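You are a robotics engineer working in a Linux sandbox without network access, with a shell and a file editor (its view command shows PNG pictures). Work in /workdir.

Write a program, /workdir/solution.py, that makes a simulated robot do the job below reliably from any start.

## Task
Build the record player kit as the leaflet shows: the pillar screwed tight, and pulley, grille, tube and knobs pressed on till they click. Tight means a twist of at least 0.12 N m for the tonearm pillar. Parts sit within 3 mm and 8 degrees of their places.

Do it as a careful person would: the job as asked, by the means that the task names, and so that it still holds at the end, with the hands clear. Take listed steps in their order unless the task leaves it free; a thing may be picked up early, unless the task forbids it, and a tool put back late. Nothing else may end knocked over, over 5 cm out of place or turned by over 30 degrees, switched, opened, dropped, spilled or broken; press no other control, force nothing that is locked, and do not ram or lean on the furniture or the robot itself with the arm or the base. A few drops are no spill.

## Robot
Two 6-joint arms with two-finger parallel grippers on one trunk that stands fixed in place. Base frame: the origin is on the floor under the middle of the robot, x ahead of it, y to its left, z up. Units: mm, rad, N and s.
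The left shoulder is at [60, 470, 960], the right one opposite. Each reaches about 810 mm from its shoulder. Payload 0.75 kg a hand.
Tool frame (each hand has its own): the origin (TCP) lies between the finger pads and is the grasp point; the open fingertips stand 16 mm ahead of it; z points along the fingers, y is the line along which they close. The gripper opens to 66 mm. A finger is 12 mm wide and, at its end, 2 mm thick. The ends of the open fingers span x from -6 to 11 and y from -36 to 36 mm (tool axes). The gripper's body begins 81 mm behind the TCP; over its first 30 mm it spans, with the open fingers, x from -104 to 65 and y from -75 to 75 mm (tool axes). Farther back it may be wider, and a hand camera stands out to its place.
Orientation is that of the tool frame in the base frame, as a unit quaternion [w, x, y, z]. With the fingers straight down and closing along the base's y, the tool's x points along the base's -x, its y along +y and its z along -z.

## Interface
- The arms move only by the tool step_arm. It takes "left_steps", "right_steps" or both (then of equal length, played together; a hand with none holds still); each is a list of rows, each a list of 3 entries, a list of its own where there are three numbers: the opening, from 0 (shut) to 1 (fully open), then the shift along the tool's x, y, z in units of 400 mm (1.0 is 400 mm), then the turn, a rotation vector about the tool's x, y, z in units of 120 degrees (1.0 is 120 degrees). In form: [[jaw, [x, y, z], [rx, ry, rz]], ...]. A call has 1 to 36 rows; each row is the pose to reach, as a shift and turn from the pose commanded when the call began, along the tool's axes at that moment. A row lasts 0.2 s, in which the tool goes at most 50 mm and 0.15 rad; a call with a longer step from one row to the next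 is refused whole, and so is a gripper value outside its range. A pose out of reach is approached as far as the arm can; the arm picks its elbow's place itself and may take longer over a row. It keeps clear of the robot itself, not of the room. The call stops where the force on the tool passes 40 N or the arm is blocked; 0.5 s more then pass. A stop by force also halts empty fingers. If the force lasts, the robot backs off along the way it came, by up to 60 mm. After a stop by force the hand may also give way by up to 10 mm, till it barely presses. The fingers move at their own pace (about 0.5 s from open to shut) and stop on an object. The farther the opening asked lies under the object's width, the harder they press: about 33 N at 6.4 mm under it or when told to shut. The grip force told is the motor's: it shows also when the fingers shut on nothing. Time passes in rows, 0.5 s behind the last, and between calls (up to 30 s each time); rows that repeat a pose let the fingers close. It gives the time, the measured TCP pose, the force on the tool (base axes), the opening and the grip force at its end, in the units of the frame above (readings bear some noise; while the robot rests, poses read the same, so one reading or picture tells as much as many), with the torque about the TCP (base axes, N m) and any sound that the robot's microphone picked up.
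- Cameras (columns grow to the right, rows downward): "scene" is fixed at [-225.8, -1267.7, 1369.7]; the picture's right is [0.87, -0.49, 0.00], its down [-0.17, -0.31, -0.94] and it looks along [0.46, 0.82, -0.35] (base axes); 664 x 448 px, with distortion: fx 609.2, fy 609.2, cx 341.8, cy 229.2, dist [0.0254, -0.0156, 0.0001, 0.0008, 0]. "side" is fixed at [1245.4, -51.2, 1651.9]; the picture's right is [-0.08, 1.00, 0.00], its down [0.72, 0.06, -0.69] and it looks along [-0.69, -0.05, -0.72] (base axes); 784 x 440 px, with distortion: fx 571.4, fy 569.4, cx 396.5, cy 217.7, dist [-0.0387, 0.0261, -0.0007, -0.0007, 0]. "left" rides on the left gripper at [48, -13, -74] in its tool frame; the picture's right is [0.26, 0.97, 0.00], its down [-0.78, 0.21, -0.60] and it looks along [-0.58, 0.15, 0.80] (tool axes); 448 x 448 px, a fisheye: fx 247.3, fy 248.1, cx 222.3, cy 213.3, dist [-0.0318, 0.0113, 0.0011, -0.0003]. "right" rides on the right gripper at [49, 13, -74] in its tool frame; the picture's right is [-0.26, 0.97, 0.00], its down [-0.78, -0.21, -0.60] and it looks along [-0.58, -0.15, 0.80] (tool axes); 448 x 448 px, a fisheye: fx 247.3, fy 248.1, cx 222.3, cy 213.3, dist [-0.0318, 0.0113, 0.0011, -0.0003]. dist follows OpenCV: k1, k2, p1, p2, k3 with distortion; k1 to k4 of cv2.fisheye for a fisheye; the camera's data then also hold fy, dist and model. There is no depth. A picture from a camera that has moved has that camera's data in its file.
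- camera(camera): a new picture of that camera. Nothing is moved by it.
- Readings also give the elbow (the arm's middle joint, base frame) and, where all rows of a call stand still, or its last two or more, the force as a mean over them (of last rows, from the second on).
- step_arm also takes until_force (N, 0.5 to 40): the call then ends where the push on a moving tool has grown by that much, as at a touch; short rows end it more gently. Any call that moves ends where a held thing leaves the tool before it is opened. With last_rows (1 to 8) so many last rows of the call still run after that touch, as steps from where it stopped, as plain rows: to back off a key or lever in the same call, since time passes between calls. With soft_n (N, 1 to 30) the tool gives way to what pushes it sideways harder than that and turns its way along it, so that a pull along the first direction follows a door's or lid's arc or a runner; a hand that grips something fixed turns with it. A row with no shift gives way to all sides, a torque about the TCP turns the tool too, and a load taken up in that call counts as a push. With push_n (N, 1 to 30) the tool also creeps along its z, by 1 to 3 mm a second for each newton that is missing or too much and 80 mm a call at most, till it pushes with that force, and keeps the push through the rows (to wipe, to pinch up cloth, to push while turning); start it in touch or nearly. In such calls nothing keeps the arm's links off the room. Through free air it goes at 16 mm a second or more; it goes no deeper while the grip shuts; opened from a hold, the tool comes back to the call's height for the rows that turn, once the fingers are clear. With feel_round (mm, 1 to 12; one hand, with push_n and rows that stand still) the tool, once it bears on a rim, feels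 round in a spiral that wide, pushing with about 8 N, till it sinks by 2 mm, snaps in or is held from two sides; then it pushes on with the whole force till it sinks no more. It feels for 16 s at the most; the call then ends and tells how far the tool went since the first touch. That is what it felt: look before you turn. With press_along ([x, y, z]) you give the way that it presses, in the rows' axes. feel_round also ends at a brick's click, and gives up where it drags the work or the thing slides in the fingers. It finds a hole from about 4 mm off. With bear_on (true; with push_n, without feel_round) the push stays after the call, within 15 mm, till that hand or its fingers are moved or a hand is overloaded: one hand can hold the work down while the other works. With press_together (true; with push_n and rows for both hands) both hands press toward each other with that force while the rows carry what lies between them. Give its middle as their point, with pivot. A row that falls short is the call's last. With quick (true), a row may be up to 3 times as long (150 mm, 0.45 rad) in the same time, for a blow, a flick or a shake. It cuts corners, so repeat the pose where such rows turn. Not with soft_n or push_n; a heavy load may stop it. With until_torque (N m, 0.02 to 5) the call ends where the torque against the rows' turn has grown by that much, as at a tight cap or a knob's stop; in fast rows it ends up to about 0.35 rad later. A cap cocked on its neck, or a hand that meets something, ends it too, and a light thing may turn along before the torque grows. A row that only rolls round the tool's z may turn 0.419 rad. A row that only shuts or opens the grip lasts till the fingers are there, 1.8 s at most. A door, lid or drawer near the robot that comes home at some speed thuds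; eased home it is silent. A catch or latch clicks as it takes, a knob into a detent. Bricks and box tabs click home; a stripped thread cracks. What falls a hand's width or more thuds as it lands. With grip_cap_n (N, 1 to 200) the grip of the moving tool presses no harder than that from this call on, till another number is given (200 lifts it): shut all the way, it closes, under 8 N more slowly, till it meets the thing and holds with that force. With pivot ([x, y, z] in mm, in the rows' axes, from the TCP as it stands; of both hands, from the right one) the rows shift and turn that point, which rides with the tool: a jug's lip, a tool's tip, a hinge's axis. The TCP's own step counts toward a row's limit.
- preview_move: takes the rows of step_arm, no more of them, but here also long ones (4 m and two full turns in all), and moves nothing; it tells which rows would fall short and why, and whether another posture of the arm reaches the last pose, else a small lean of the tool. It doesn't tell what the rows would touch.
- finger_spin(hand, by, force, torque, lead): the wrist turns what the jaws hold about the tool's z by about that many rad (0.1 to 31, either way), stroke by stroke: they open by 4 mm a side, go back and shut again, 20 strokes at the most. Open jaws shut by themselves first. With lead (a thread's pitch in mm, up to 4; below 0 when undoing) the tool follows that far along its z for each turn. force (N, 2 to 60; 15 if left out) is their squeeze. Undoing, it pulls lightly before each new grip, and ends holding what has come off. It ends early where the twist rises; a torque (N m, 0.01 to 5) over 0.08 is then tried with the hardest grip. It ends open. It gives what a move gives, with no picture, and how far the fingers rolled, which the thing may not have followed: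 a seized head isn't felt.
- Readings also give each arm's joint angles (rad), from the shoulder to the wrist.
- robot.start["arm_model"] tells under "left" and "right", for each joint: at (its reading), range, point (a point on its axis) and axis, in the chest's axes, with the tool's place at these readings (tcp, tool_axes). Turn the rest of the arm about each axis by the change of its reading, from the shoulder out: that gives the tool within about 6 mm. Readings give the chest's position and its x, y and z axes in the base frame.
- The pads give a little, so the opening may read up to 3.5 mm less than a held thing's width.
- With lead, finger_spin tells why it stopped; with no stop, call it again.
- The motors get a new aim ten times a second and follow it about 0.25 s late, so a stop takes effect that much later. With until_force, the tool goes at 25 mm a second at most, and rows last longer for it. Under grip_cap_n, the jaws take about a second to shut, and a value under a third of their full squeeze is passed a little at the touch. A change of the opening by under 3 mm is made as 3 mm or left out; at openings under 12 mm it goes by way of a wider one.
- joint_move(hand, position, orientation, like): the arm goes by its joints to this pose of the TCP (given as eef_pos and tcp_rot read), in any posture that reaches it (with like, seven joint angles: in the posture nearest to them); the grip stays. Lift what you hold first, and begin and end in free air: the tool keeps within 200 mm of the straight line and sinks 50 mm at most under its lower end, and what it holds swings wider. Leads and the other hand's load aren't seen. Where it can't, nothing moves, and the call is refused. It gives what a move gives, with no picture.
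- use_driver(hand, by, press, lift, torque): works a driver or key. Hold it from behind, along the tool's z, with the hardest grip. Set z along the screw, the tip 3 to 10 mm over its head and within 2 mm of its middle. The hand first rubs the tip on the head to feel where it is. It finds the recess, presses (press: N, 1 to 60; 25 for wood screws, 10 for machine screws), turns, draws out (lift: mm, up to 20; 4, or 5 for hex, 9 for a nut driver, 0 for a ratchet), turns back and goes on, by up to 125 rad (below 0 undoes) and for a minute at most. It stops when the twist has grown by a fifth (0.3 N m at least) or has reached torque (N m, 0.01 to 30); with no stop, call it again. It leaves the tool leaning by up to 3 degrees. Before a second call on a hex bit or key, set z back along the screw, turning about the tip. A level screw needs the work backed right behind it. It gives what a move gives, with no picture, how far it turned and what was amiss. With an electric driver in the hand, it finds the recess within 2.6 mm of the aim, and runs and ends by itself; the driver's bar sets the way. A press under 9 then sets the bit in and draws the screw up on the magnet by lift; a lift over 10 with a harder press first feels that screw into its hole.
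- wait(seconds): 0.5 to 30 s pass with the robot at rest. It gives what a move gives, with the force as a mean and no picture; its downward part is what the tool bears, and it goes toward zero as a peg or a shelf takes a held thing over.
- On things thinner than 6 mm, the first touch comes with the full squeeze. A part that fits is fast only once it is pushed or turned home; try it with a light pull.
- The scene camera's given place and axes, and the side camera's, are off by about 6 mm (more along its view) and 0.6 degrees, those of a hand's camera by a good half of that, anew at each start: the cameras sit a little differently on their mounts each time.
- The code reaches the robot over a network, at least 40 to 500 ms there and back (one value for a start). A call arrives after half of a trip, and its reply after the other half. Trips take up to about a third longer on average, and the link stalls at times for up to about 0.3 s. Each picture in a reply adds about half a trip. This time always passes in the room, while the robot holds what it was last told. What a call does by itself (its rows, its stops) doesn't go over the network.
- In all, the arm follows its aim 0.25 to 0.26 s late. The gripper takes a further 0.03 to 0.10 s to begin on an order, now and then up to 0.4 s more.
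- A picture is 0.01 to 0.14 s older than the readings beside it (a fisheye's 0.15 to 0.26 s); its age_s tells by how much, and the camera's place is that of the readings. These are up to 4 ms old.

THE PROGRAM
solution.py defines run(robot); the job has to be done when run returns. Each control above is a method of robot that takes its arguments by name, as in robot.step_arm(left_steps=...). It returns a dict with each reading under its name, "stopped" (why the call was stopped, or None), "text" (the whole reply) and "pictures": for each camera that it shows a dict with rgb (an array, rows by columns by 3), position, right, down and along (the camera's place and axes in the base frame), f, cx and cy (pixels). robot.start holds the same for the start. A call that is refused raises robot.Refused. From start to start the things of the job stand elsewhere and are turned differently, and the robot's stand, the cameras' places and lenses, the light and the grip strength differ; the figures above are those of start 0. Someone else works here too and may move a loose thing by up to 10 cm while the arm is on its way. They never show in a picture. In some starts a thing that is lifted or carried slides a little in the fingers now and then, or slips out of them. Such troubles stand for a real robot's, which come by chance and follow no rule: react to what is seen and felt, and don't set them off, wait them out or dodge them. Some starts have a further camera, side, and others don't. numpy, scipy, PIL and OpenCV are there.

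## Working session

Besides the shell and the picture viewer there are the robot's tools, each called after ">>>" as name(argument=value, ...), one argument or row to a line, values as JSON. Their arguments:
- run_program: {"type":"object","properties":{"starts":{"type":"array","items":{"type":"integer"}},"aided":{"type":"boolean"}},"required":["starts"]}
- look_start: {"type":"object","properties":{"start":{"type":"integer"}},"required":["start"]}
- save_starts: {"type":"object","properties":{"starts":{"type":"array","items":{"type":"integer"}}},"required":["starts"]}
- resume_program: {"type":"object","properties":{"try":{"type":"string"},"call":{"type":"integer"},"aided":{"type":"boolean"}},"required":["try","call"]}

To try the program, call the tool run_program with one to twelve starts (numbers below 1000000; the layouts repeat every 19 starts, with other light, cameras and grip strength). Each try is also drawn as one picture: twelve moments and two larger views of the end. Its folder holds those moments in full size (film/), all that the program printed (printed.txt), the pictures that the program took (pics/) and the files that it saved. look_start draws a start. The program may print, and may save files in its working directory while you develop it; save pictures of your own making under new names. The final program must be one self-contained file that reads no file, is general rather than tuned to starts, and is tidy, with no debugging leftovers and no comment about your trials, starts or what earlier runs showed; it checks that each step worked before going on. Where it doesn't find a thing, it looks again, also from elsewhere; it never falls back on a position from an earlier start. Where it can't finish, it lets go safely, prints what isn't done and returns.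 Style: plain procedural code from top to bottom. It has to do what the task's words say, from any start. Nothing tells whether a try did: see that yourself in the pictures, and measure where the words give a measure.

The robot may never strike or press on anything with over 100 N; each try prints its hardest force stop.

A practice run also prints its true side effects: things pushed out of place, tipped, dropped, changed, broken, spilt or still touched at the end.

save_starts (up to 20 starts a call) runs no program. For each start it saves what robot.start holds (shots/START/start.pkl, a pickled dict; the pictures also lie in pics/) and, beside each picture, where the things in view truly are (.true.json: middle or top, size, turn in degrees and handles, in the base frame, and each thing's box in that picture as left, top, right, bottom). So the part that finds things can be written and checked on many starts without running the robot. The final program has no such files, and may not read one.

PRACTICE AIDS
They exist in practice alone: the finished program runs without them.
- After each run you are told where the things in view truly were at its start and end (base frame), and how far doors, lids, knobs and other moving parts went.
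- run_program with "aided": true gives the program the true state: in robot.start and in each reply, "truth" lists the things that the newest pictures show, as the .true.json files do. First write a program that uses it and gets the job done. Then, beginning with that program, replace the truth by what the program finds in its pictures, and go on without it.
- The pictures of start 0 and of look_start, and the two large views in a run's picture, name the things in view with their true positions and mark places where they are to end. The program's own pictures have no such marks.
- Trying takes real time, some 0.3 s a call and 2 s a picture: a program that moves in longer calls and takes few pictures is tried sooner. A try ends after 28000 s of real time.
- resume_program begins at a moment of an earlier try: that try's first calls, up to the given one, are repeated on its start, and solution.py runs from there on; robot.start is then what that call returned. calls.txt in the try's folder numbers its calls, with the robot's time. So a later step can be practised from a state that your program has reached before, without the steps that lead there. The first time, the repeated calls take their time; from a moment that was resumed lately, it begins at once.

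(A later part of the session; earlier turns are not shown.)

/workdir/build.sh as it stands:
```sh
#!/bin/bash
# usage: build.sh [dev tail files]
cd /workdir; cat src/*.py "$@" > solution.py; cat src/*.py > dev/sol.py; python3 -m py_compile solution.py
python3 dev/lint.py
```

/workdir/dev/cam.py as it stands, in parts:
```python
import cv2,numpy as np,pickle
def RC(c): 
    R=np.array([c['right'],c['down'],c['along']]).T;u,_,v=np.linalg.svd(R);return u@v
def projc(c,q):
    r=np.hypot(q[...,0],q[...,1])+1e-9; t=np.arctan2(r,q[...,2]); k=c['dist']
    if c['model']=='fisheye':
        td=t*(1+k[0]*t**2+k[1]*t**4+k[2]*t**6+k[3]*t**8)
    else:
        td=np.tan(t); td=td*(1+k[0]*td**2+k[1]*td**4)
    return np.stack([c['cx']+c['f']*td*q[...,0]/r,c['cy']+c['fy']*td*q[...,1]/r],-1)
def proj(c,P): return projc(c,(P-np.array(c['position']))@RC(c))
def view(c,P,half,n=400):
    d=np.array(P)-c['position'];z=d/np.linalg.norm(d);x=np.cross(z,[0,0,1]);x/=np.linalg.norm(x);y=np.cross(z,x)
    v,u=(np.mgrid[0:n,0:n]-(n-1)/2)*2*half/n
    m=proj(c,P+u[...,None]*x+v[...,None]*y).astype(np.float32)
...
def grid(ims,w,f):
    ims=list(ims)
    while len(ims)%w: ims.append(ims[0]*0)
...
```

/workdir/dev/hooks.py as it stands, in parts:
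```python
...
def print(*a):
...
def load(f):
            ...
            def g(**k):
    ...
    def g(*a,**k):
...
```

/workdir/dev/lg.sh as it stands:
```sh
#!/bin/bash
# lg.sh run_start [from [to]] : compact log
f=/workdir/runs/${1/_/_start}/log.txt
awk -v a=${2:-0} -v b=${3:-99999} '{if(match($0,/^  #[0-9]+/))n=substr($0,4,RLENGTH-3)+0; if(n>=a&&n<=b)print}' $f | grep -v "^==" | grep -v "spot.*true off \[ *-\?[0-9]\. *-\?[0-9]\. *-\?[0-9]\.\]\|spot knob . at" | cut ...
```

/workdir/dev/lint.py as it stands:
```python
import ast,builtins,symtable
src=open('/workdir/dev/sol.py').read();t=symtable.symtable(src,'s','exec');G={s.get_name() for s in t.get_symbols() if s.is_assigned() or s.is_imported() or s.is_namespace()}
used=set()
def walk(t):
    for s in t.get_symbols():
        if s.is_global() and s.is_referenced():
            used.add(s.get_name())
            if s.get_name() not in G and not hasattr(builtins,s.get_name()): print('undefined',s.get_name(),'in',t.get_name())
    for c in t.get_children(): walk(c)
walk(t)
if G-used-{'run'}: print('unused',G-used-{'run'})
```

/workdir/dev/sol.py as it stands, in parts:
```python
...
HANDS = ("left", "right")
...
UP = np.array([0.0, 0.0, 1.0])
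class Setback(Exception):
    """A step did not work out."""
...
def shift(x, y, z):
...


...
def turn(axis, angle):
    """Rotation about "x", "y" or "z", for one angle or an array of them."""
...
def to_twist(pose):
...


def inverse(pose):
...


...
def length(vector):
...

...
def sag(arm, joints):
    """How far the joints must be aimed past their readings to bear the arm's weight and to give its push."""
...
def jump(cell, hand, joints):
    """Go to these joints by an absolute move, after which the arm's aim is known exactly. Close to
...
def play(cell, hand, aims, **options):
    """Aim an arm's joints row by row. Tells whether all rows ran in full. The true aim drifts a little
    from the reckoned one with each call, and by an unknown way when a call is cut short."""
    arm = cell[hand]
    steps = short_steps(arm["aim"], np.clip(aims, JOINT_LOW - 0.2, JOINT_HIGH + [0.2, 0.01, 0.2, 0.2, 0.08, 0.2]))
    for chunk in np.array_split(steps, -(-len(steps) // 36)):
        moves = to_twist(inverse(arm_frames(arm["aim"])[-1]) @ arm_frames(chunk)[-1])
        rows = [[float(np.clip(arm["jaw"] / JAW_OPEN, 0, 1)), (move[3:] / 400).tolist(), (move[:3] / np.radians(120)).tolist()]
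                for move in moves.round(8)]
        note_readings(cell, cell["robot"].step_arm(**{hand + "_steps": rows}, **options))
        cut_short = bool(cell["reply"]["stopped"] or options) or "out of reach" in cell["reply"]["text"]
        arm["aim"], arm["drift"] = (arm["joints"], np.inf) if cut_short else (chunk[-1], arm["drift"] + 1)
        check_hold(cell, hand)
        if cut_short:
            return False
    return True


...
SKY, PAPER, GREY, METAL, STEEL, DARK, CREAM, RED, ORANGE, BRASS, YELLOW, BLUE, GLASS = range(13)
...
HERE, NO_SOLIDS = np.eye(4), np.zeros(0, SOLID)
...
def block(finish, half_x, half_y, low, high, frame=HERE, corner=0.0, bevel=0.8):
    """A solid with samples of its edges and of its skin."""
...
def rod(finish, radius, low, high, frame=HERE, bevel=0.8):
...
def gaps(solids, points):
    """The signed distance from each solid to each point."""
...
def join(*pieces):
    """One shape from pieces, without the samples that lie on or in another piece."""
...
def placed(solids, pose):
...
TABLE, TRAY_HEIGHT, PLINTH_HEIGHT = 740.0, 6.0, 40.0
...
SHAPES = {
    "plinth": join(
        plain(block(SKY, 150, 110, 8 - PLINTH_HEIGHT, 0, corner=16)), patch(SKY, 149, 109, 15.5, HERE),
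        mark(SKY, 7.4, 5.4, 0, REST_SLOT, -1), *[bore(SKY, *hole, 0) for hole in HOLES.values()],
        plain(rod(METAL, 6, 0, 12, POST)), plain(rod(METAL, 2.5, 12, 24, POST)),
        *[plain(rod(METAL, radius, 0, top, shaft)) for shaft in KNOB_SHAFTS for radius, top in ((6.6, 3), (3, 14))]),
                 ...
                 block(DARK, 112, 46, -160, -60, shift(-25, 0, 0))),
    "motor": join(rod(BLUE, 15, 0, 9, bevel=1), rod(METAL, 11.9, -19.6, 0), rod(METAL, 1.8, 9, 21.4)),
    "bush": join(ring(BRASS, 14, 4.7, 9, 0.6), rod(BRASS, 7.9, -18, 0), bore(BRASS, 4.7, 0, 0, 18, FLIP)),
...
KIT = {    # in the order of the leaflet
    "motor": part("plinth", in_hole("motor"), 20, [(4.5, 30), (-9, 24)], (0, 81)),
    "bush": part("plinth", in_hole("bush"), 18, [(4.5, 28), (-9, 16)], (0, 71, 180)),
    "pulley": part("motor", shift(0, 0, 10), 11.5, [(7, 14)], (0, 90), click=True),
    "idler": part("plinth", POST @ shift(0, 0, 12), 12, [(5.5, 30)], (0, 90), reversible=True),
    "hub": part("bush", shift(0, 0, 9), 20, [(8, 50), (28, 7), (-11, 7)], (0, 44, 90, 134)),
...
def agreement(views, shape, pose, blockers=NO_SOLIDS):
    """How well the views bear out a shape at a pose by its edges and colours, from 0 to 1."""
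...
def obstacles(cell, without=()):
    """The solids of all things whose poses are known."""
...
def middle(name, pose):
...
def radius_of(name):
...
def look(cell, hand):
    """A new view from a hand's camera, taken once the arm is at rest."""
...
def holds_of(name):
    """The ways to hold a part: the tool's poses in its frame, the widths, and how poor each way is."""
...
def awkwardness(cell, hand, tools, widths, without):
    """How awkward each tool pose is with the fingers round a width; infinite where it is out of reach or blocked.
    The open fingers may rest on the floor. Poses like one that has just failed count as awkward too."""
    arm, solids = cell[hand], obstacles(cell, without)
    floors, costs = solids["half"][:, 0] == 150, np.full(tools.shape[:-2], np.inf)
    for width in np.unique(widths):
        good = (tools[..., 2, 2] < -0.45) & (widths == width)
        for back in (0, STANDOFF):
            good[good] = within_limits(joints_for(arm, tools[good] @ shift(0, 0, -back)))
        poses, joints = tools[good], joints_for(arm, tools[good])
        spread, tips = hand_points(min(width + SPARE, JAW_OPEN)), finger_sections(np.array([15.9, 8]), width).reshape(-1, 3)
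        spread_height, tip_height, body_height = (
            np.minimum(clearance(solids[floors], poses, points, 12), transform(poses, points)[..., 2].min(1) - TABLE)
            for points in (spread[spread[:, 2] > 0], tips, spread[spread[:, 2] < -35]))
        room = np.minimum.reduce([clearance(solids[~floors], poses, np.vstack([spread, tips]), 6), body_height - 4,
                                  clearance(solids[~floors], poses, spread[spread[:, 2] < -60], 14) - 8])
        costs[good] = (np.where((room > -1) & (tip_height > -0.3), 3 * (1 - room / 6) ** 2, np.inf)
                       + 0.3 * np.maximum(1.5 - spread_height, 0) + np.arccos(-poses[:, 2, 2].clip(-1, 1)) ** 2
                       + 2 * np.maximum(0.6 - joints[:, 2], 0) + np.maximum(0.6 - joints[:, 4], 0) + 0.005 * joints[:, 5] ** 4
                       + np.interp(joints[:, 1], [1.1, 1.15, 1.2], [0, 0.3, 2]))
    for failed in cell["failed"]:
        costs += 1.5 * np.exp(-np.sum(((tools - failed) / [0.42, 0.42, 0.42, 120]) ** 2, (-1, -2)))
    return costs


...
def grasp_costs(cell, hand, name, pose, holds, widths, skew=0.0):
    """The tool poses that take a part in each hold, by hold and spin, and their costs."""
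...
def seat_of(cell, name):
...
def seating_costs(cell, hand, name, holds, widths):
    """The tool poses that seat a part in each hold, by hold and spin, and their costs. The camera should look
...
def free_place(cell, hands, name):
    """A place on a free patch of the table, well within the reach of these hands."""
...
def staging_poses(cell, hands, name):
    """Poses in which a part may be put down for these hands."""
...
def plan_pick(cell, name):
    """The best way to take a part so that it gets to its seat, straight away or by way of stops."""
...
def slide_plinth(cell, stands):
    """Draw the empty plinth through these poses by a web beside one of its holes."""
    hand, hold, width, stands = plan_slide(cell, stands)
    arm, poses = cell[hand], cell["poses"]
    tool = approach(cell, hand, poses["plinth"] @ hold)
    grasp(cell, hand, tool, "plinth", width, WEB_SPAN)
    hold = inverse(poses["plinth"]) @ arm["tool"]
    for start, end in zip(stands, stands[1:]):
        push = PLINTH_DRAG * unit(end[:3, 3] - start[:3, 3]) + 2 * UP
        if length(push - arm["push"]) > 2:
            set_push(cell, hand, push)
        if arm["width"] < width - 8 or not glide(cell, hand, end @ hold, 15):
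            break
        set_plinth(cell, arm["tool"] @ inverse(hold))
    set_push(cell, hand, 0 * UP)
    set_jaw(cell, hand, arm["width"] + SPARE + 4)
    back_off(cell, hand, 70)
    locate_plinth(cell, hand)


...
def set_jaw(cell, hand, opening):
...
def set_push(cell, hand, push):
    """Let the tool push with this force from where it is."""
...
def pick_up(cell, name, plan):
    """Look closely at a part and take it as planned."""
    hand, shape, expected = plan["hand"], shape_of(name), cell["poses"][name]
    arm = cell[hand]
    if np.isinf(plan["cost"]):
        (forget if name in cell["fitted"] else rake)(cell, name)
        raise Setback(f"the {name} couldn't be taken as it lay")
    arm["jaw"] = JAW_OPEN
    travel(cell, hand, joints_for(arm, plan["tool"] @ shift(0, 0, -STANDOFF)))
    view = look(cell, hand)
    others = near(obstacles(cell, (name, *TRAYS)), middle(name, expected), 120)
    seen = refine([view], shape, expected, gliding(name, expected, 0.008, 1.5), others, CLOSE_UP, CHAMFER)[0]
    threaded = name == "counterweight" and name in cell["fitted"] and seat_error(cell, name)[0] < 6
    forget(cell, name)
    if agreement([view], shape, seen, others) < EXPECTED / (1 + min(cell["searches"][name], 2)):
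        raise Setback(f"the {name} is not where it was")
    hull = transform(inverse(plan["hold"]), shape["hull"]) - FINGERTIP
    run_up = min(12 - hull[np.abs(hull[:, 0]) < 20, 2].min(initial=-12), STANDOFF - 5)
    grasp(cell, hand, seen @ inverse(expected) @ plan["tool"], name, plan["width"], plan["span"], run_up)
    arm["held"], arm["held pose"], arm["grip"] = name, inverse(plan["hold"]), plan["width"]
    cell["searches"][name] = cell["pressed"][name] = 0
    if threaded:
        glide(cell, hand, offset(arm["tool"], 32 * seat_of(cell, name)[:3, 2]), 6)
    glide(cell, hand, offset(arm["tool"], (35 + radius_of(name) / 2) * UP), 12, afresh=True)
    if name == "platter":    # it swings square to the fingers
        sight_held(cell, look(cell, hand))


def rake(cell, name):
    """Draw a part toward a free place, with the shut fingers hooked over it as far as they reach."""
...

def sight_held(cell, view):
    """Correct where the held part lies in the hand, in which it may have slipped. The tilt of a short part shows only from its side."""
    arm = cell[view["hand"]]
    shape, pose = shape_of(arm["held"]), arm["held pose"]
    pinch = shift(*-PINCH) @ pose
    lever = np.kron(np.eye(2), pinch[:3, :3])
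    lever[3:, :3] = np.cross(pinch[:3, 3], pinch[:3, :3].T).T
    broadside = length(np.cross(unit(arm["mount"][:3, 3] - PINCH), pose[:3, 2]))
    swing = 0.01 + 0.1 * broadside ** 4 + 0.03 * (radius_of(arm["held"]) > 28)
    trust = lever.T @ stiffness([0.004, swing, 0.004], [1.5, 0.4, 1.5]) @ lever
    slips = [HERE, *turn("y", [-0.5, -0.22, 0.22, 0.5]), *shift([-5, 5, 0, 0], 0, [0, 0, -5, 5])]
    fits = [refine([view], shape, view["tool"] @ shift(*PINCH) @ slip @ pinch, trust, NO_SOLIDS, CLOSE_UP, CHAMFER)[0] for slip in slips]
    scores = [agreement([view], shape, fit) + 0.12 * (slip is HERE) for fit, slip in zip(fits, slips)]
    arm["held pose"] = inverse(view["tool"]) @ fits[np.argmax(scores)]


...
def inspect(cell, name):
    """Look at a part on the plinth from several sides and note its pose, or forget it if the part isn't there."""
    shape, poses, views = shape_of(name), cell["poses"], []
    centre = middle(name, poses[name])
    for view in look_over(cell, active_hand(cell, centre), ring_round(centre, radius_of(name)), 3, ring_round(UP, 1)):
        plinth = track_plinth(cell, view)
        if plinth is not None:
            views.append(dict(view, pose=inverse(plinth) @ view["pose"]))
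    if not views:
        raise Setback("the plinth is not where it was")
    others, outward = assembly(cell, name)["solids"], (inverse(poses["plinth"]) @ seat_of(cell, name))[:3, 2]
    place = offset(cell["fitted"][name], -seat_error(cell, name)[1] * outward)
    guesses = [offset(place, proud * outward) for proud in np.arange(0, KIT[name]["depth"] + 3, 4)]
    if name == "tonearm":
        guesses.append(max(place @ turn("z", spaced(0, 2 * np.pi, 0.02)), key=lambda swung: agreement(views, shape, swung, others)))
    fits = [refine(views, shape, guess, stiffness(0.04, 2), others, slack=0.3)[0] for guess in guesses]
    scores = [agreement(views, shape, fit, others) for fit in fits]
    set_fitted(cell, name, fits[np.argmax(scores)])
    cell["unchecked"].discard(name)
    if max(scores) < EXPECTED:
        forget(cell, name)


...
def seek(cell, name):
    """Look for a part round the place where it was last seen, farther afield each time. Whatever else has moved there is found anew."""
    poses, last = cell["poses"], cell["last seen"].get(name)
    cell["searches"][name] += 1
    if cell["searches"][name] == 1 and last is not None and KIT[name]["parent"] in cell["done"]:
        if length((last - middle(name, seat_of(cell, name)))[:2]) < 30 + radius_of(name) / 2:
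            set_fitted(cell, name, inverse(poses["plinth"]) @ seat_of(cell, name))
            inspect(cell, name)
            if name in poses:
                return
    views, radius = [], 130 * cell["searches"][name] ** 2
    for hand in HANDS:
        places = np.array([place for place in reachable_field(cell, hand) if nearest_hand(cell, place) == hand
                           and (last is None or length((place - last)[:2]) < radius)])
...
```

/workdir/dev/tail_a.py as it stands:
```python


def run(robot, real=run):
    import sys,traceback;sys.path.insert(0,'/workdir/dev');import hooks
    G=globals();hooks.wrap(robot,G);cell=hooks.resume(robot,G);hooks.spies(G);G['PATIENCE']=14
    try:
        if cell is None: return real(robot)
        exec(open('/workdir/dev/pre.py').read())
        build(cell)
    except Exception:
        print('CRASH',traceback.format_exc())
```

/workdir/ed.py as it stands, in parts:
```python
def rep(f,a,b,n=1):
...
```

View /workdir/v/a.png

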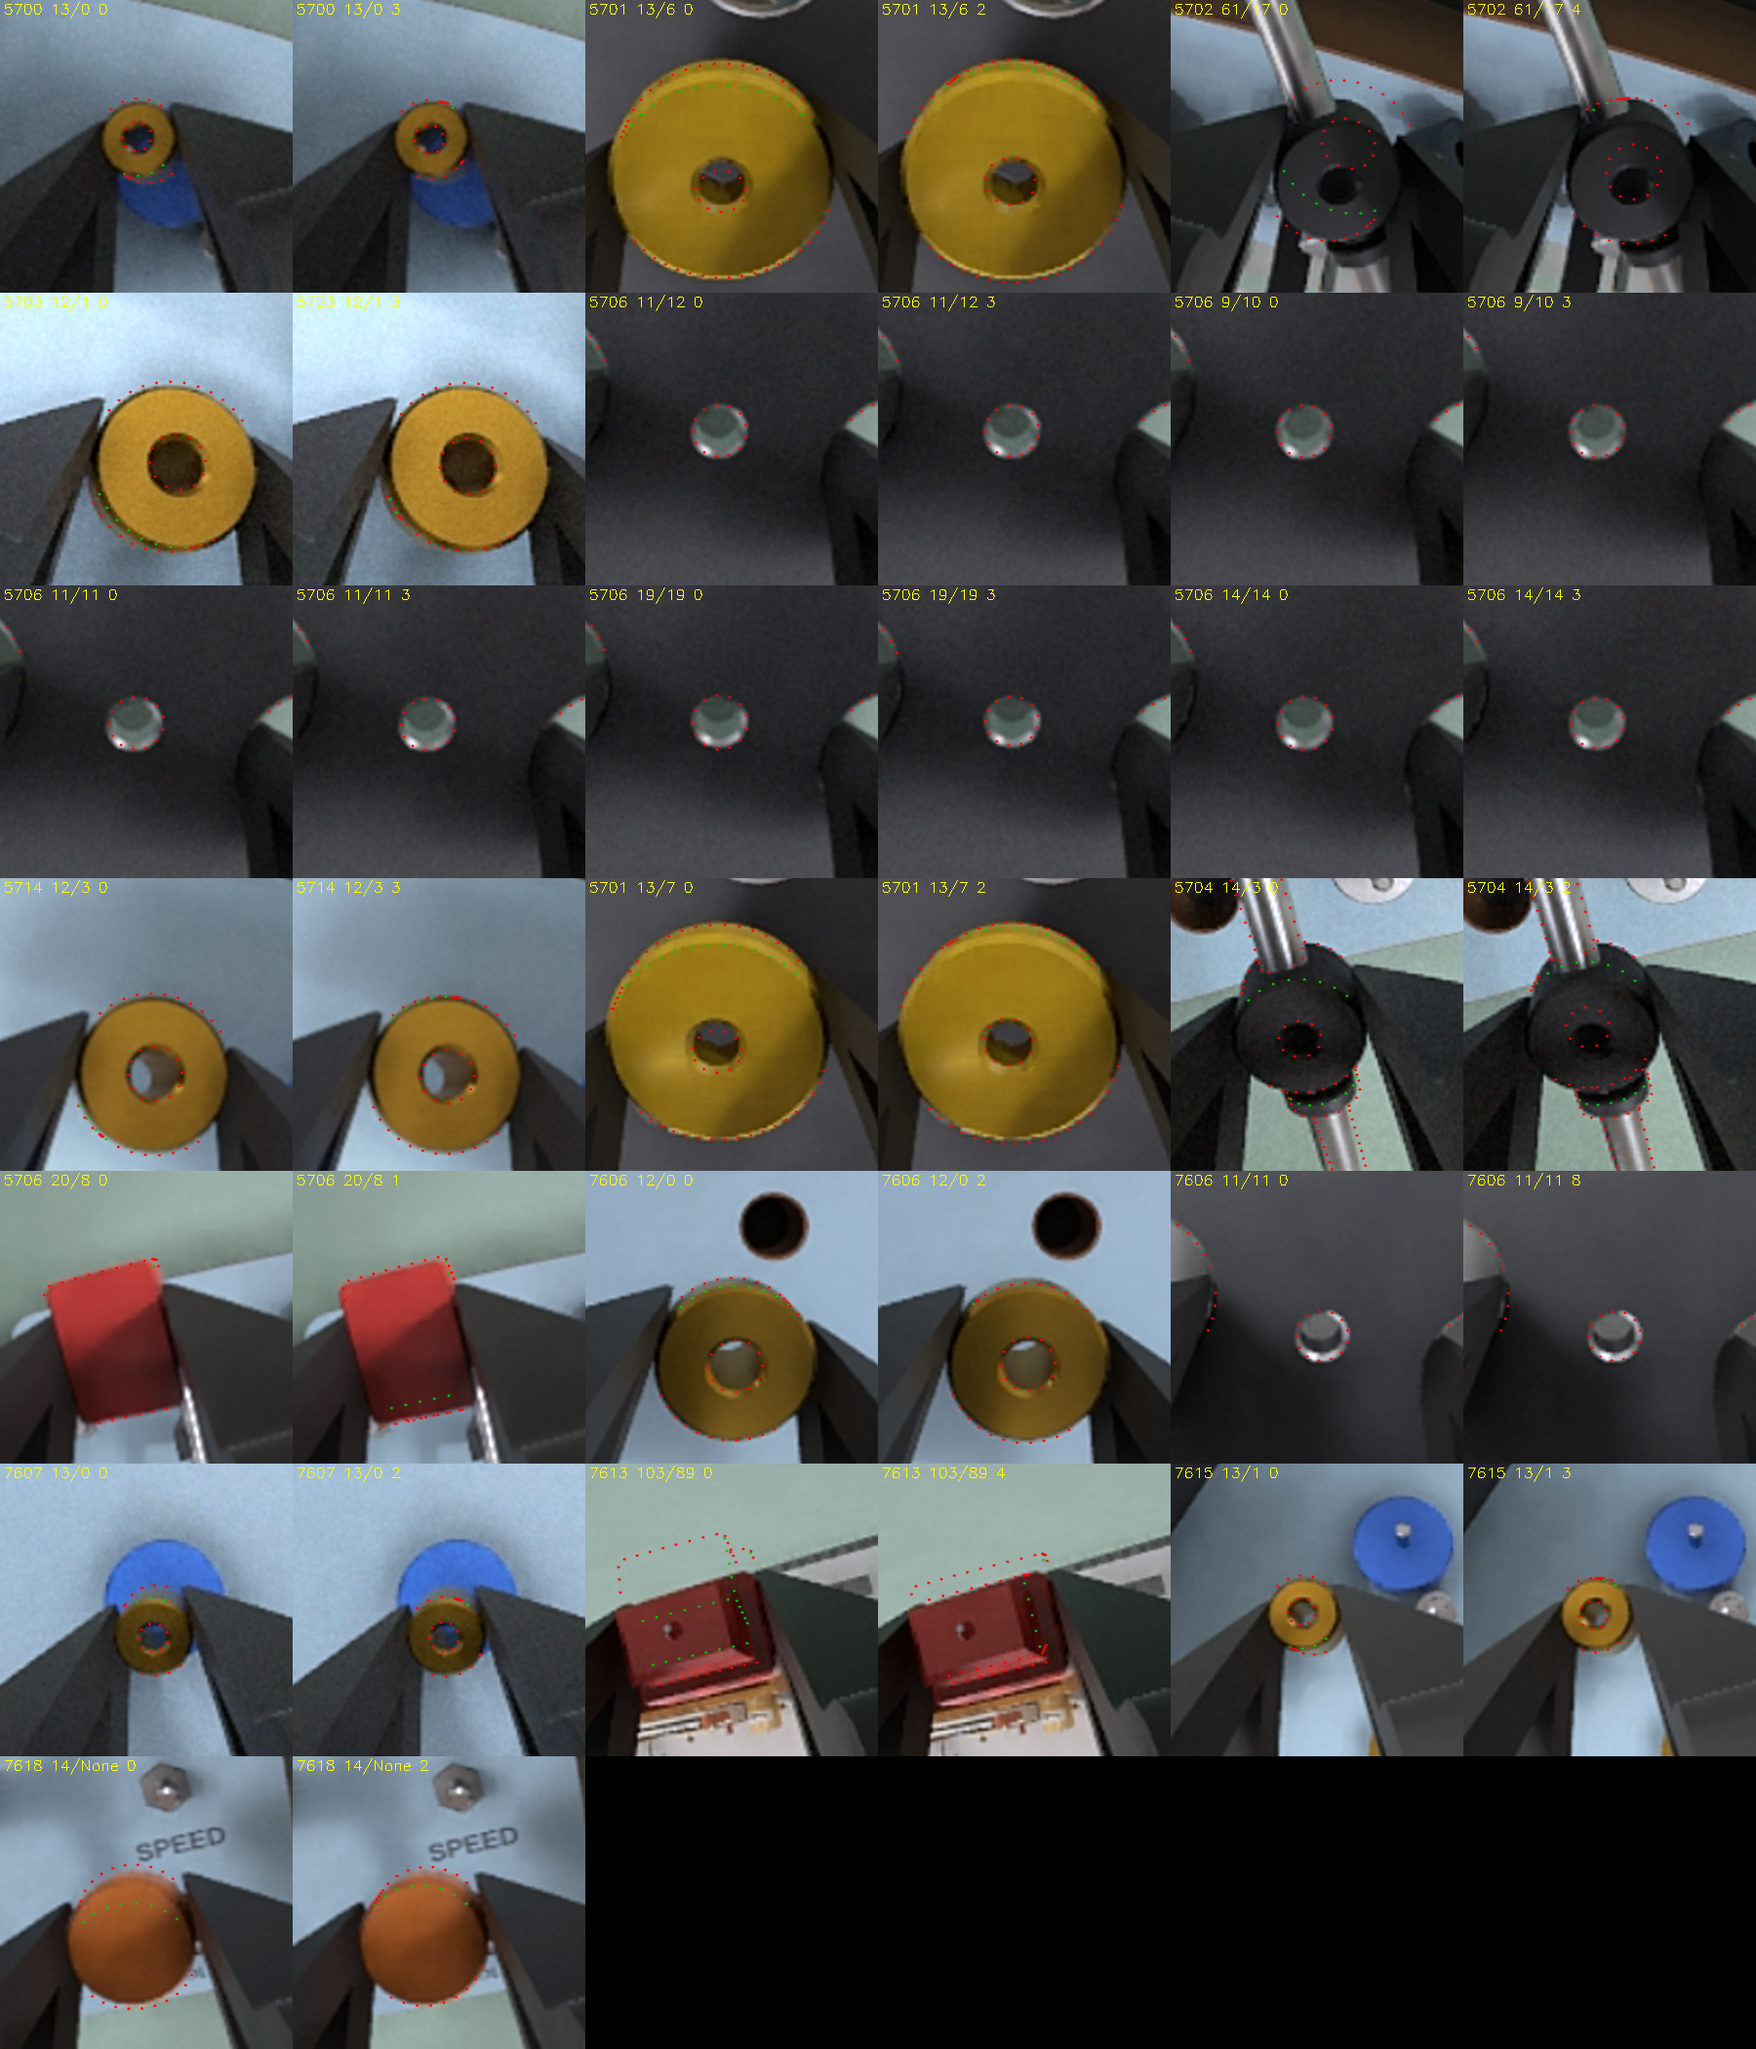

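```bash
cd /workdir && cp -r src src_045 && python3 - <<'E'
from ed import *
rep('10','''        cut_short = bool(cell["reply"]["stopped"] or options) or "out of reach" in cell["reply"]["text"]
        arm["aim"], arm["drift"] = (arm["joints"], np.inf) if cut_short else (chunk[-1], arm["drift"] + 1)
''','''        stopped = bool(cell["reply"]["stopped"] or options)
        cut_short = stopped or "out of reach" in cell["reply"]["text"]
        arm["aim"] = arm["joints"] + sag(arm, arm["joints"]) * (not stopped) if cut_short else chunk[-1]
        arm["drift"] += np.inf if cut_short else 1
''')
rep('70','''            set_push(cell, hand, 0 * UP)
            set_jaw(cell, hand, 1.5 * arm["width"])
''','''            set_push(cell, hand, 0 * UP)
            if np.isinf(arm["drift"]):
                jump(cell, hand, arm["joints"])
            set_jaw(cell, hand, 1.5 * arm["width"])
''')
rep('25','''    "motor": join(rod(BLUE''','''    "under the tonearm": join(block(DARK, 18, 72, -90, 0, shift(0, -86, 0))),
    "motor": join(rod(BLUE''')
rep('60','''    arm, solids = cell[hand], obstacles(cell, without)
    floors,''','''    arm, solids = cell[hand], obstacles(cell, without)
    if "tonearm" in cell["fitted"].keys() - without:
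        solids = np.concatenate([solids, placed(SHAPES["under the tonearm"]["solids"], cell["poses"]["tonearm"])])
    floors,''')
rep('70','''def sight_held(cell, view):
    """Correct where the held part lies in the hand, in which it may have slipped. The tilt of a short part shows only from its side."""''','''def sight_held(cell, view, leeway=0.2):
    """Correct where the held part lies in the hand, in which it may have slipped. The tilt of a short part shows only
    from its side. The plan for the part holds as long as it hasn't turned by more than some leeway."""''')
rep('70','''    scores = [agreement([view], shape, fit) + 0.12 * (slip is HERE) for fit, slip in zip(fits, slips)]
    arm["held pose"] = inverse(view["tool"]) @ fits[np.argmax(scores)]
''','''    scores = [agreement([view], shape, fit) + 0.12 * (slip is HERE) + 0.15 * (slip[2, 2] == 1) for fit, slip in zip(fits, slips)]
    arm["held pose"] = inverse(view["tool"]) @ fits[np.argmax(scores)]
    if length(to_twist(inverse(pose) @ arm["held pose"])[:3]) > leeway:
        raise Setback(f"the {arm['held']} has turned in the fingers")
''')
rep('70','''        sight_held(cell, look(cell, hand))


def rake''','''        sight_held(cell, look(cell, hand), np.inf)


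def rake''')
rep('70','''    if name == "tonearm":
        guesses.append(''','''    if name == "tonearm":    # it may be tipped on its rest, or swung away
        guesses += list(place @ shift(0, -90, 0) @ turn("x", [0.05, 0.1, 0.15]) @ shift(0, 90, 0))
        guesses.append(''')
rep('90','''        if length((last - middle(name, seat_of(cell, name)))[:2]) < 30 + radius_of(name) / 2:''','''        if name in cell["amiss"] or length((last - middle(name, seat_of(cell, name)))[:2]) < 30 + radius_of(name) / 2:''')
E
./build.sh dev/tail_a.py; cd dev; export OMP_NUM_THREADS=1; cat > t26.py <<'E'
from dv import *
import hooks,sol
np.set_printoptions(precision=1,suppress=True,linewidth=200)
for run,n in (('7604',1181),('7606',996),('7607',1130),('7618',1035),('7613',970)):
    f=max([f for f in glob.glob(f'../runs/045_start{run}/ck*.pkl') if int(f.split('ck')[-1][:-4])<=n],key=lambda f:int(f.split('ck')[-1][:-4]))
    c=hooks.load(f);name='cartridge';holds,widths,poor=holds_of(name)
    print(run,c['poses']['plinth'][:2,3],'free',[free_place(c,h,name)[:2] for h in (HANDS[:1],HANDS[1:],HANDS)],'plan %.1f'%plan_pick(c,name)['cost'])
    fp=sol.free_place
    for p in ([520,0],[560,0],[600,0],[520,100],[540,-80],[400,160],[330,170]):
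        sol.free_place=lambda c,h,n:fp(c,h,n) if len(h)==1 else np.r_[p,TABLE]
        print('   ',p,'room %.0f'%gaps(obstacles(c,(name,)),np.r_[p,TABLE][None]).min(),'%.1f'%plan_pick(c,name)['cost'],end=';')
    sol.free_place=fp;print()
E
python3 t26.py
```

```text
7604 [341.3 -24.1] free [array([280., 200.]), array([ 280., -264.]), array([264., 168.])] plan 14.3
    [520, 0] room 31 14.3;    [560, 0] room 70 14.3;    [600, 0] room 109 14.3;    [520, 100] room 49 14.3;    [540, -80] room 36 14.3;    [400, 160] room 48 14.3;    [330, 170] room 83 14.3;
7606 [354.  -30.8] free [array([296., 216.]), array([ 280., -248.]), array([232., 168.])] plan 19.5
    [520, 0] room 8 inf;    [560, 0] room 40 inf;    [600, 0] room 78 inf;    [520, 100] room 45 inf;    [540, -80] room 43 inf;    [400, 160] room 9 inf;    [330, 170] room 76 inf;
7607 [329.   -6.3] free [array([280., 216.]), array([ 280., -232.]), array([232., 168.])] plan inf
    [520, 0] room 42 inf;    [560, 0] room 81 inf;    [600, 0] room 121 inf;    [520, 100] room 43 inf;    [540, -80] room 62 inf;    [400, 160] room 1 inf;    [330, 170] room 67 inf;
7618 [347.1 -30.7] free [array([296., 216.]), array([ 280., -248.]), array([232., 168.])] plan inf
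    [520, 0] room 15 inf;    [560, 0] room 52 inf;    [600, 0] room 91 inf;    [520, 100] room 55 inf;    [540, -80] room 50 inf;    [400, 160] room 9 inf;    [330, 170] room 77 inf;
7613 [300.3 -41.8] free [array([280., 216.]), array([ 296., -312.]), array([520.,  -8.])] plan 17.0
    [520, 0] room 111 17.2;    [560, 0] room 151 17.6;    [600, 0] room 130 21.2;    [520, 100] room 81 inf;    [540, -80] room 129 16.6;    [400, 160] room 29 inf;    [330, 170] room 61 inf;
```

```bash
cd /workdir && for d in runs/04[345]_*; do r=$(basename $d); r=${r/start/}; dev/lg.sh $r | grep "pick cartridge" | grep "put seat" | sed 's/.*put seat/'$r'/; s/#[0-9]* held[^;]*;//g; s/#[0-9]* //g' | cut -c1-260; done
```

```text
043_5708 lean 22;   entry [0.8 1.1 -3.2] [2.0, 1.7, 4.8]; the right went: [-0.1, -0.8, -3.7]; felt [0.8 0.3 -6.9] [0.0, -0.8, 1.0]; left [1 3.7 4.1] [-2.3, -1.8, 8.1]; pressed 36 [-2.3 -4.7 0.5] [1.2, 2.5, 28.6]; 
043_5710 lean 5;   entry [1.4 -2.3 -5.8] [-1.5, -3.4, 1.9]; left [1.1 -1.3 0.1] [0.4, 2.0, 3.5]; pressed 36 [2.1 -3.1 -5.5] [3.5, 4.4, 26.1]; 
043_5711 lean 7;   entry [0.4 0.1 0.2] [-0.4, -0.3, 4.8]; the right went: [0.3, 5.6, -3.7]; felt [0.7 6 -3.4] [0.2, -2.1, -1.1]; left [1.1 9.3 7.2] [-0.9, -0.8, 9.1]; pressed 32 [-2.2 -6.6 -0.2] [1.7, 4.3, 21.4]; 
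043_5712 lean 15;   entry [-0.3 0.1 -3.2] [-0.9, -2.4, 6.1]; the right went: [0.1, 0.1, -3.9]; felt [-0.1 0 -6.7] [-1.8, -2.1, -0.9]; left [0.2 3.3 4.2] [1.1, 2.3, 7.3]; pressed 36 [-0.8 -3.9 0.5] [0.4, 2.2, 29.0]; 
043_5714 lean 30;   entry [-0.2 -0.3 0 ] [-1.4, -0.8, 6.2]; the right went: [-0.3, 4.0, -4.2]; felt [-0.5 3.5 -4.2] [0.6, -1.3, -1.3]; left [-0.5 4.8 6.7] [-2.7, -3.0, 9.3]; pressed 36 [-0.4 -4.6 1 ] [2.0, 3.7, 25.5]; 
043_5715 lean 7;   entry [0 0.9 -5.6] [2.1, 2.9, 5.0]; left [0.4 2.6 1.8] [0.2, -0.1, 12.6]; pressed 36 [-0.1 -7 -0.7] [1.1, 2.9, 33.0]; 
043_5717 lean 53;   entry [0.9 1.5 -4.6] [-0.8, -1.5, 6.9]; the right went: [0.5, -3.6, -6.2]; felt [1 -2 -10.3] [-0.6, 0.0, 0.2]; left [1.2 -0.2 0.2] [-0.9, -1.5, 5.6]; pressed 36 [0.4 -2.3 -0.2] [2.2, 2.3, 25.5]; 
044_1918 lean 37;   entry [5.4 -0.3 23.4] [17.4, 12.4, 17.0]; the right went: [-1.3, -2.2, -8.0]: SANK; 
044_5700 lean 9;   entry [0.2 0.7 -3.7] [-0.1, 0.8, 4.6]; the right went: [0.1, 0.5, -3.3]; felt [0.2 -0.2 -7 ] [-0.5, -3.3, -1.2]; left [0.4 2.4 3.3] [-2.8, -2.7, 9.1]; pressed 36 [-1.3 -2.5 -1.1] [1.2, 1.8, 27.6]; 
044_5701 lean 15;   entry [0.6 0.6 -1.2] [-0.2, -1.6, 4.8]; the right went: [0.3, 0.9, -4.2]; felt [0.5 1.5 -5.5] [-1.5, -2.2, -1.3]; left [0.5 2.9 5.7] [1.1, -1.1, 8.2]; pressed 36 [0 -0.5 0.9] [0.8, 1.6, 29.3]; 
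044_5702 lean 0;   entry [-0.5 0.4 -2.2] [1.7, 0.6, 4.9]; the right went: [-1.1, -0.9, -4.6]; felt [-1.7 -0.5 -6.5] [-2.6, -1.2, -1.3]; left [1.6 0.3 3.4] [1.5, 0.4, 7.7]; pressed 36 [-1.6 -1.7 -0 ] [5.7, 5.6, 29.6]; 
044_5703 lean 8;   entry [-0.1 0.8 -2.3] [-0.3, -0.4, 5.3]; the right went: [-0.2, -5.5, -4.3]; felt [-0.5 -4.7 -6.6] [0.1, -0.7, 0.7]; left [-0 -1 3.9] [-1.6, -1.3, 7.8]; pressed 36 [-1.5 -4.5 -0.6] [2.7, 4.6, 25.8]; 
044_5704 lean 30; 
044_5704 lean 37;   entry [0.1 -0.1 -5.3] [-0.4, 1.9, 3.2]; left [1.3 -0.2 3.5] [-1.3, 2.0, 8.2]; pressed 36 [-2.8 3.8 -0.1] [1.6, -5.5, 26.2]; 
044_5705 lean 22;   entry [-0.3 1 -0.5] [0.1, 1.1, 4.5]; the right went: [0.0, -3.8, -8.6]; felt [-0.2 -2.9 -8.9] [1.3, 0.6, 1.3]; left [-0.2 -0.2 1.5] [-0.3, 3.2, 7.8]; pressed 36 [-0.2 4.3 0.9] [0.4, 3.4, 28.5]; 
044_5706 lean 23;  row 16 (right hand): the force on the tool passed its limit at 54 N (the readings are from after the stop) (hand on the other arm); stopped (right hand): the force on the tool passed its limit at 54 N (the readings are from after the stop) (
044_5716 lean 8;   entry [0.4 1 -2.6] [0.1, 0.3, 5.5]; the right went: [0.0, -2.4, -4.8]; felt [0.3 -1.7 -7.2] [0.0, -0.6, 2.3]; left [0.7 2.8 3.8] [-0.4, -0.6, 8.0]; pressed 36 [-1.3 -5.2 -0 ] [1.4, 6.2, 32.2]; 
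044_5718 lean 37;   entry [-1.5 3.7 -0.1] [-1.0, -2.8, 10.5]; the right went: [0.8, 0.8, 0.0]; 
044_5718 lean 29; 
044_5718 lean 44;   entry [0.8 0 -1.3] [-0.2, 2.7, 5.4]; the left went: [-4.9, 0.4, -4.7]; felt [-3.5 0.7 -7.1] [1.6, 0.7, -1.1]; left [0 0.1 3.2] [-0.6, 4.3, 8.3]; pressed 36 [2.9 0.1 -0 ] [4.3, -8.4, 26.3]; 
045_7602 lean 0;   entry [-0.1 0.3 -0.9] [-1.1, -1.5, 5.8]; the right went: [5.6, 0.5, -7.3]; felt [5.5 0.6 -8 ] [0.4, -0.9, 1.3]; left [8 1.1 3 ] [-1.0, -3.0, 8.9]; pressed 36 [-1 -2.1 -0.4] [-0.1, 0.3, 29.7]; 
045_7604 lean 36;   entry [0.8 -0 -3.8] [-0.3, 1.3, 5.6]; the left went: [3.4, 0.4, -6.4]; felt [3.7 0.3 -9.7] [0.3, 1.6, -2.6]; left [5.8 0.1 0.9] [-2.4, 3.5, 12.0]; pressed 36 [-0.4 1.7 -0.1] [1.8, -6.0, 32.6]; 
045_7606 lean 37;   entry [1.2 -1.4 -0.1] [-2.5, 4.1, 7.8]; the left went: [-3.3, 1.4, -5.5]; felt [-2 0.2 -5.8] [0.3, -0.5, -1.3]; left [1.3 -0.6 4.8] [-3.1, 5.4, 10.3]; pressed 36 [0.2 3.9 0.5] [4.7, -7.5, 30.1]; 
045_7609 lean 30;   entry [1.3 1.5 -0.4] [-0.6, 1.5, 4.2]; the right went: [-1.7, -1.3, -5.9]; felt [-0.1 0.5 -6 ] [-2.3, -4.7, -1.6]; left [1 5.3 4.7] [-0.4, 1.0, 9.1]; pressed 24 [-1.4 -5 4.2] [4.6, 5.7, 21.0]; 
045_7610 lean 0;   entry [1.1 0.6 -1.7] [1.6, -0.6, 5.2]; the right went: [0.4, 0.3, -4.4]; felt [1.5 0.6 -5.9] [-0.4, -0.8, 3.3]; left [4.3 1.4 5 ] [2.8, 0.8, 8.4]; pressed 36 [-0.9 -2.1 -0.7] [2.4, 3.8, 30.6]; 
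045_7611 lean 8;   entry [-0.1 0.7 -1.8] [0.3, 1.3, 5.1]; the right went: [0.4, -6.0, -4.2]; felt [0.1 -5.7 -6 ] [-0.9, -2.9, -2.5]; left [0.5 -3 4.6] [-1.3, -1.4, 7.1]; pressed 36 [-0.1 -1.7 -0.6] [1.4, 2.7, 27.6]; 
045_7615 lean 7;   entry [-0.5 -0.5 -5 ] [-1.3, -1.1, 4.7]; left [0.3 1.4 -0.3] [-0.3, 0.8, 8.0]; pressed 36 [1.3 -5.3 -0.2] [2.9, 6.8, 29.4]; 
045_7618 lean 31;   entry [-0.2 -0.1 -1.9] [1.2, 0.1, 4.7]; the left went: [-0.3, 0.1, -4.6]; felt [-0.7 0.1 -6.6] [-0.7, 1.1, -0.4]; left [-0.3 0.1 4.3] [4.3, -3.2, 8.9]; pressed 36 [-3.3 3.3 0.8] [3.4, -6.0, 26.1]; 
```

```bash
cd /workdir/dev; export OMP_NUM_THREADS=1; cat > t27.py <<'E'
from dv import *
import hooks,sol,time
np.set_printoptions(precision=1,suppress=True,linewidth=200)
run,n='7618',1035
f=max([f for f in glob.glob(f'../runs/045_start{run}/ck*.pkl') if int(f.split('ck')[-1][:-4])<=n],key=lambda f:int(f.split('ck')[-1][:-4]))
c=hooks.load(f);name='cartridge';holds,widths,poor=holds_of(name);print(len(holds),{k:v[:3,3].round() for k,v in c['poses'].items() if k not in KIT})
pitch=np.degrees(np.arctan2(holds[:,2,0],-holds[:,2,2])).round()
for p in ([560,0],[540,60],[232,168],[260,200],[300,170],[220,240],[280,-248]):
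    sol.free_place=lambda c,h,n:np.r_[p,TABLE]
    P=staging_poses(c,HANDS,name);t=time.time()
    G={h:np.array([grasp_costs(c,h,name,q,holds,widths)[1].min(1)+poor for q in P]) for h in HANDS}
    print(p,'%.1fs'%(time.time()-t))
    for h in HANDS: print('  ',h[0],' '.join('%.0f(%d/%d)'%(g.min(),pitch[g.argmin()],widths[g.argmin()]) if np.isfinite(g.min()) else '-' for g in G[h]))
L=seating_costs(c,'left',name,holds,widths)[1].min(1);print([(pitch[i],widths[i],L[i].round(1)) for i in np.flatnonzero(np.isfinite(L)&(poor<.3))].__repr__().replace('np.float64','').replace('np.int64',''))
E
python3 t27.py
```

```text
384 {'robot': array([0., 0., 0.]), 'plinth': array([347., -31., 780.]), 'left tray': array([560., 279., 746.]), 'leaflet': array([729., -39., 740.]), 'right tray': array([ 545., -346.,  746.])}
[560, 0] 0.3s
   l - - 3(45/24) - - - - - - - - - - - - -
   r - - - - - - - - - - - - - - - -
[540, 60] 0.3s
   l - - 0(60/24) 0(60/24) - - 0(-98/24) 1(-90/24) 1(165/18) 2(165/18) 1(165/24) 2(165/24) 1(165/18) 2(165/18) 1(165/24) 2(165/24)
   r - - - - - - - - - - - - - - - -
[232, 168] 0.4s
   l 0(-60/24) 1(-30/24) - 0(90/24) 0(90/24) 4(120/24) 5(-68/24) 0(-60/24) 1(172/24) 1(-165/18) 1(172/18) 1(-165/24) 1(172/24) 1(-165/18) 1(172/18) 1(-165/24)
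   r - - - - - - - - - - - - - - - -
[260, 200] 0.4s
   l 0(-75/24) 0(-75/24) 0(82/24) 0(75/24) 0(75/24) 0(-83/24) 0(-75/24) 0(-75/24) 1(180/24) 0(180/18) 0(180/18) 1(180/24) 1(180/24) 0(180/18) 0(180/18) 1(180/24)
   r - - - - - - - - - - - - - - - -
[300, 170] 0.4s
   l 0(-75/24) 0(75/24) 0(75/24) 0(75/24) 0(75/24) 0(-75/24) 0(-75/24) 0(-83/24) 0(180/18) 1(180/24) 0(180/18) 0(180/18) 0(180/18) 1(180/24) 0(180/18) 0(180/18)
   r - - - - - - - - - - - - - - - -
[220, 240] 0.3s
   l 0(-60/24) 6(45/24) - 0(97/24) 0(97/24) - - 0(-60/24) 1(-158/24) 1(-158/18) 1(-158/18) 1(-158/24) 1(-158/24) 1(-158/18) 1(-158/18) 1(-158/24)
   r - - - - - - - - - - - - - - - -
[280, -248] 0.4s
   l - - - - - - - - - - - - - - - -
   r 0(-68/24) 0(-68/24) 0(-68/24) 0(82/24) 0(82/24) 0(82/24) 0(82/24) 0(-68/24) 1(180/18) 1(180/18) 1(180/18) 1(180/18) 1(180/18) 1(180/18) 1(180/18) 1(180/18)
[((60.0), (18), (2.9)), ((52.0), (18), (3.1)), ((45.0), (18), (3.4)), ((38.0), (18), (3.6)), ((30.0), (18), (3.6)), ((22.0), (18), (3.5)), ((15.0), (18), (3.3)), ((7.0), (18), (2.9)), ((-0.0), (18), (2.4)), ((-7.0), (18), (3.2)), ((-15.0), (18), (3.9)), ((-53.0), (18), (6.3)), ((-60.0), (18), (6.5)), ((60.0), (18), (1.6)), ((52.0), (18), (1.4)), ((45.0), (18), (1.2)), ((38.0), (18), (1.0)), ((30.0), (18), (0.8)), ((22.0), (18), (0.5)), ((15.0), (18), (0.4)), ((7.0), (18), (0.2)), ((-0.0), (18), (0.1)), ((-7.0), (18), (0.3)), ((-15.0), (18), (0.6)), ((-23.0), (18), (1.1)), ((-30.0), (18), (1.7)), ((-38.0), (18), (2.4)), ((-45.0), (18), (3.1)), ((-53.0), (18), (3.9)), ((-60.0), (18), (4.6)), ((45.0), (24), (3.4)), ((38.0), (24), (3.7)), ((30.0), (24), (4.4)), ((15.0), (24), (3.6)), ((7.0), (24), (2.9)), ((-0.0), (24), (3.1)), ((-7.0), (24), (3.3)), ((-15.0), (24), (3.9)), ((-53.0), (24), (6.2)), ((-60.0), (24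), (6.5)), ((45.0), (24), (1.6)), ((38.0), (24), (1.4)), ((30.0), (24), (1.1)), ((22.0), (24), (0.7)), ((15.0), (24), (0.4)), ((7.0), (24), (0.2)), ((-0.0), (24), (0.2)), ((-7.0), (24), (0.3)), ((-15.0), (24), (0.6)), ((-23.0), (24), (1.1)), ((-30.0), (24), (1.7)), ((-38.0), (24), (2.6)), ((-45.0), (24), (3.5)), ((-53.0), (24), (4.4)), ((-60.0), (24), (5.1))]
```

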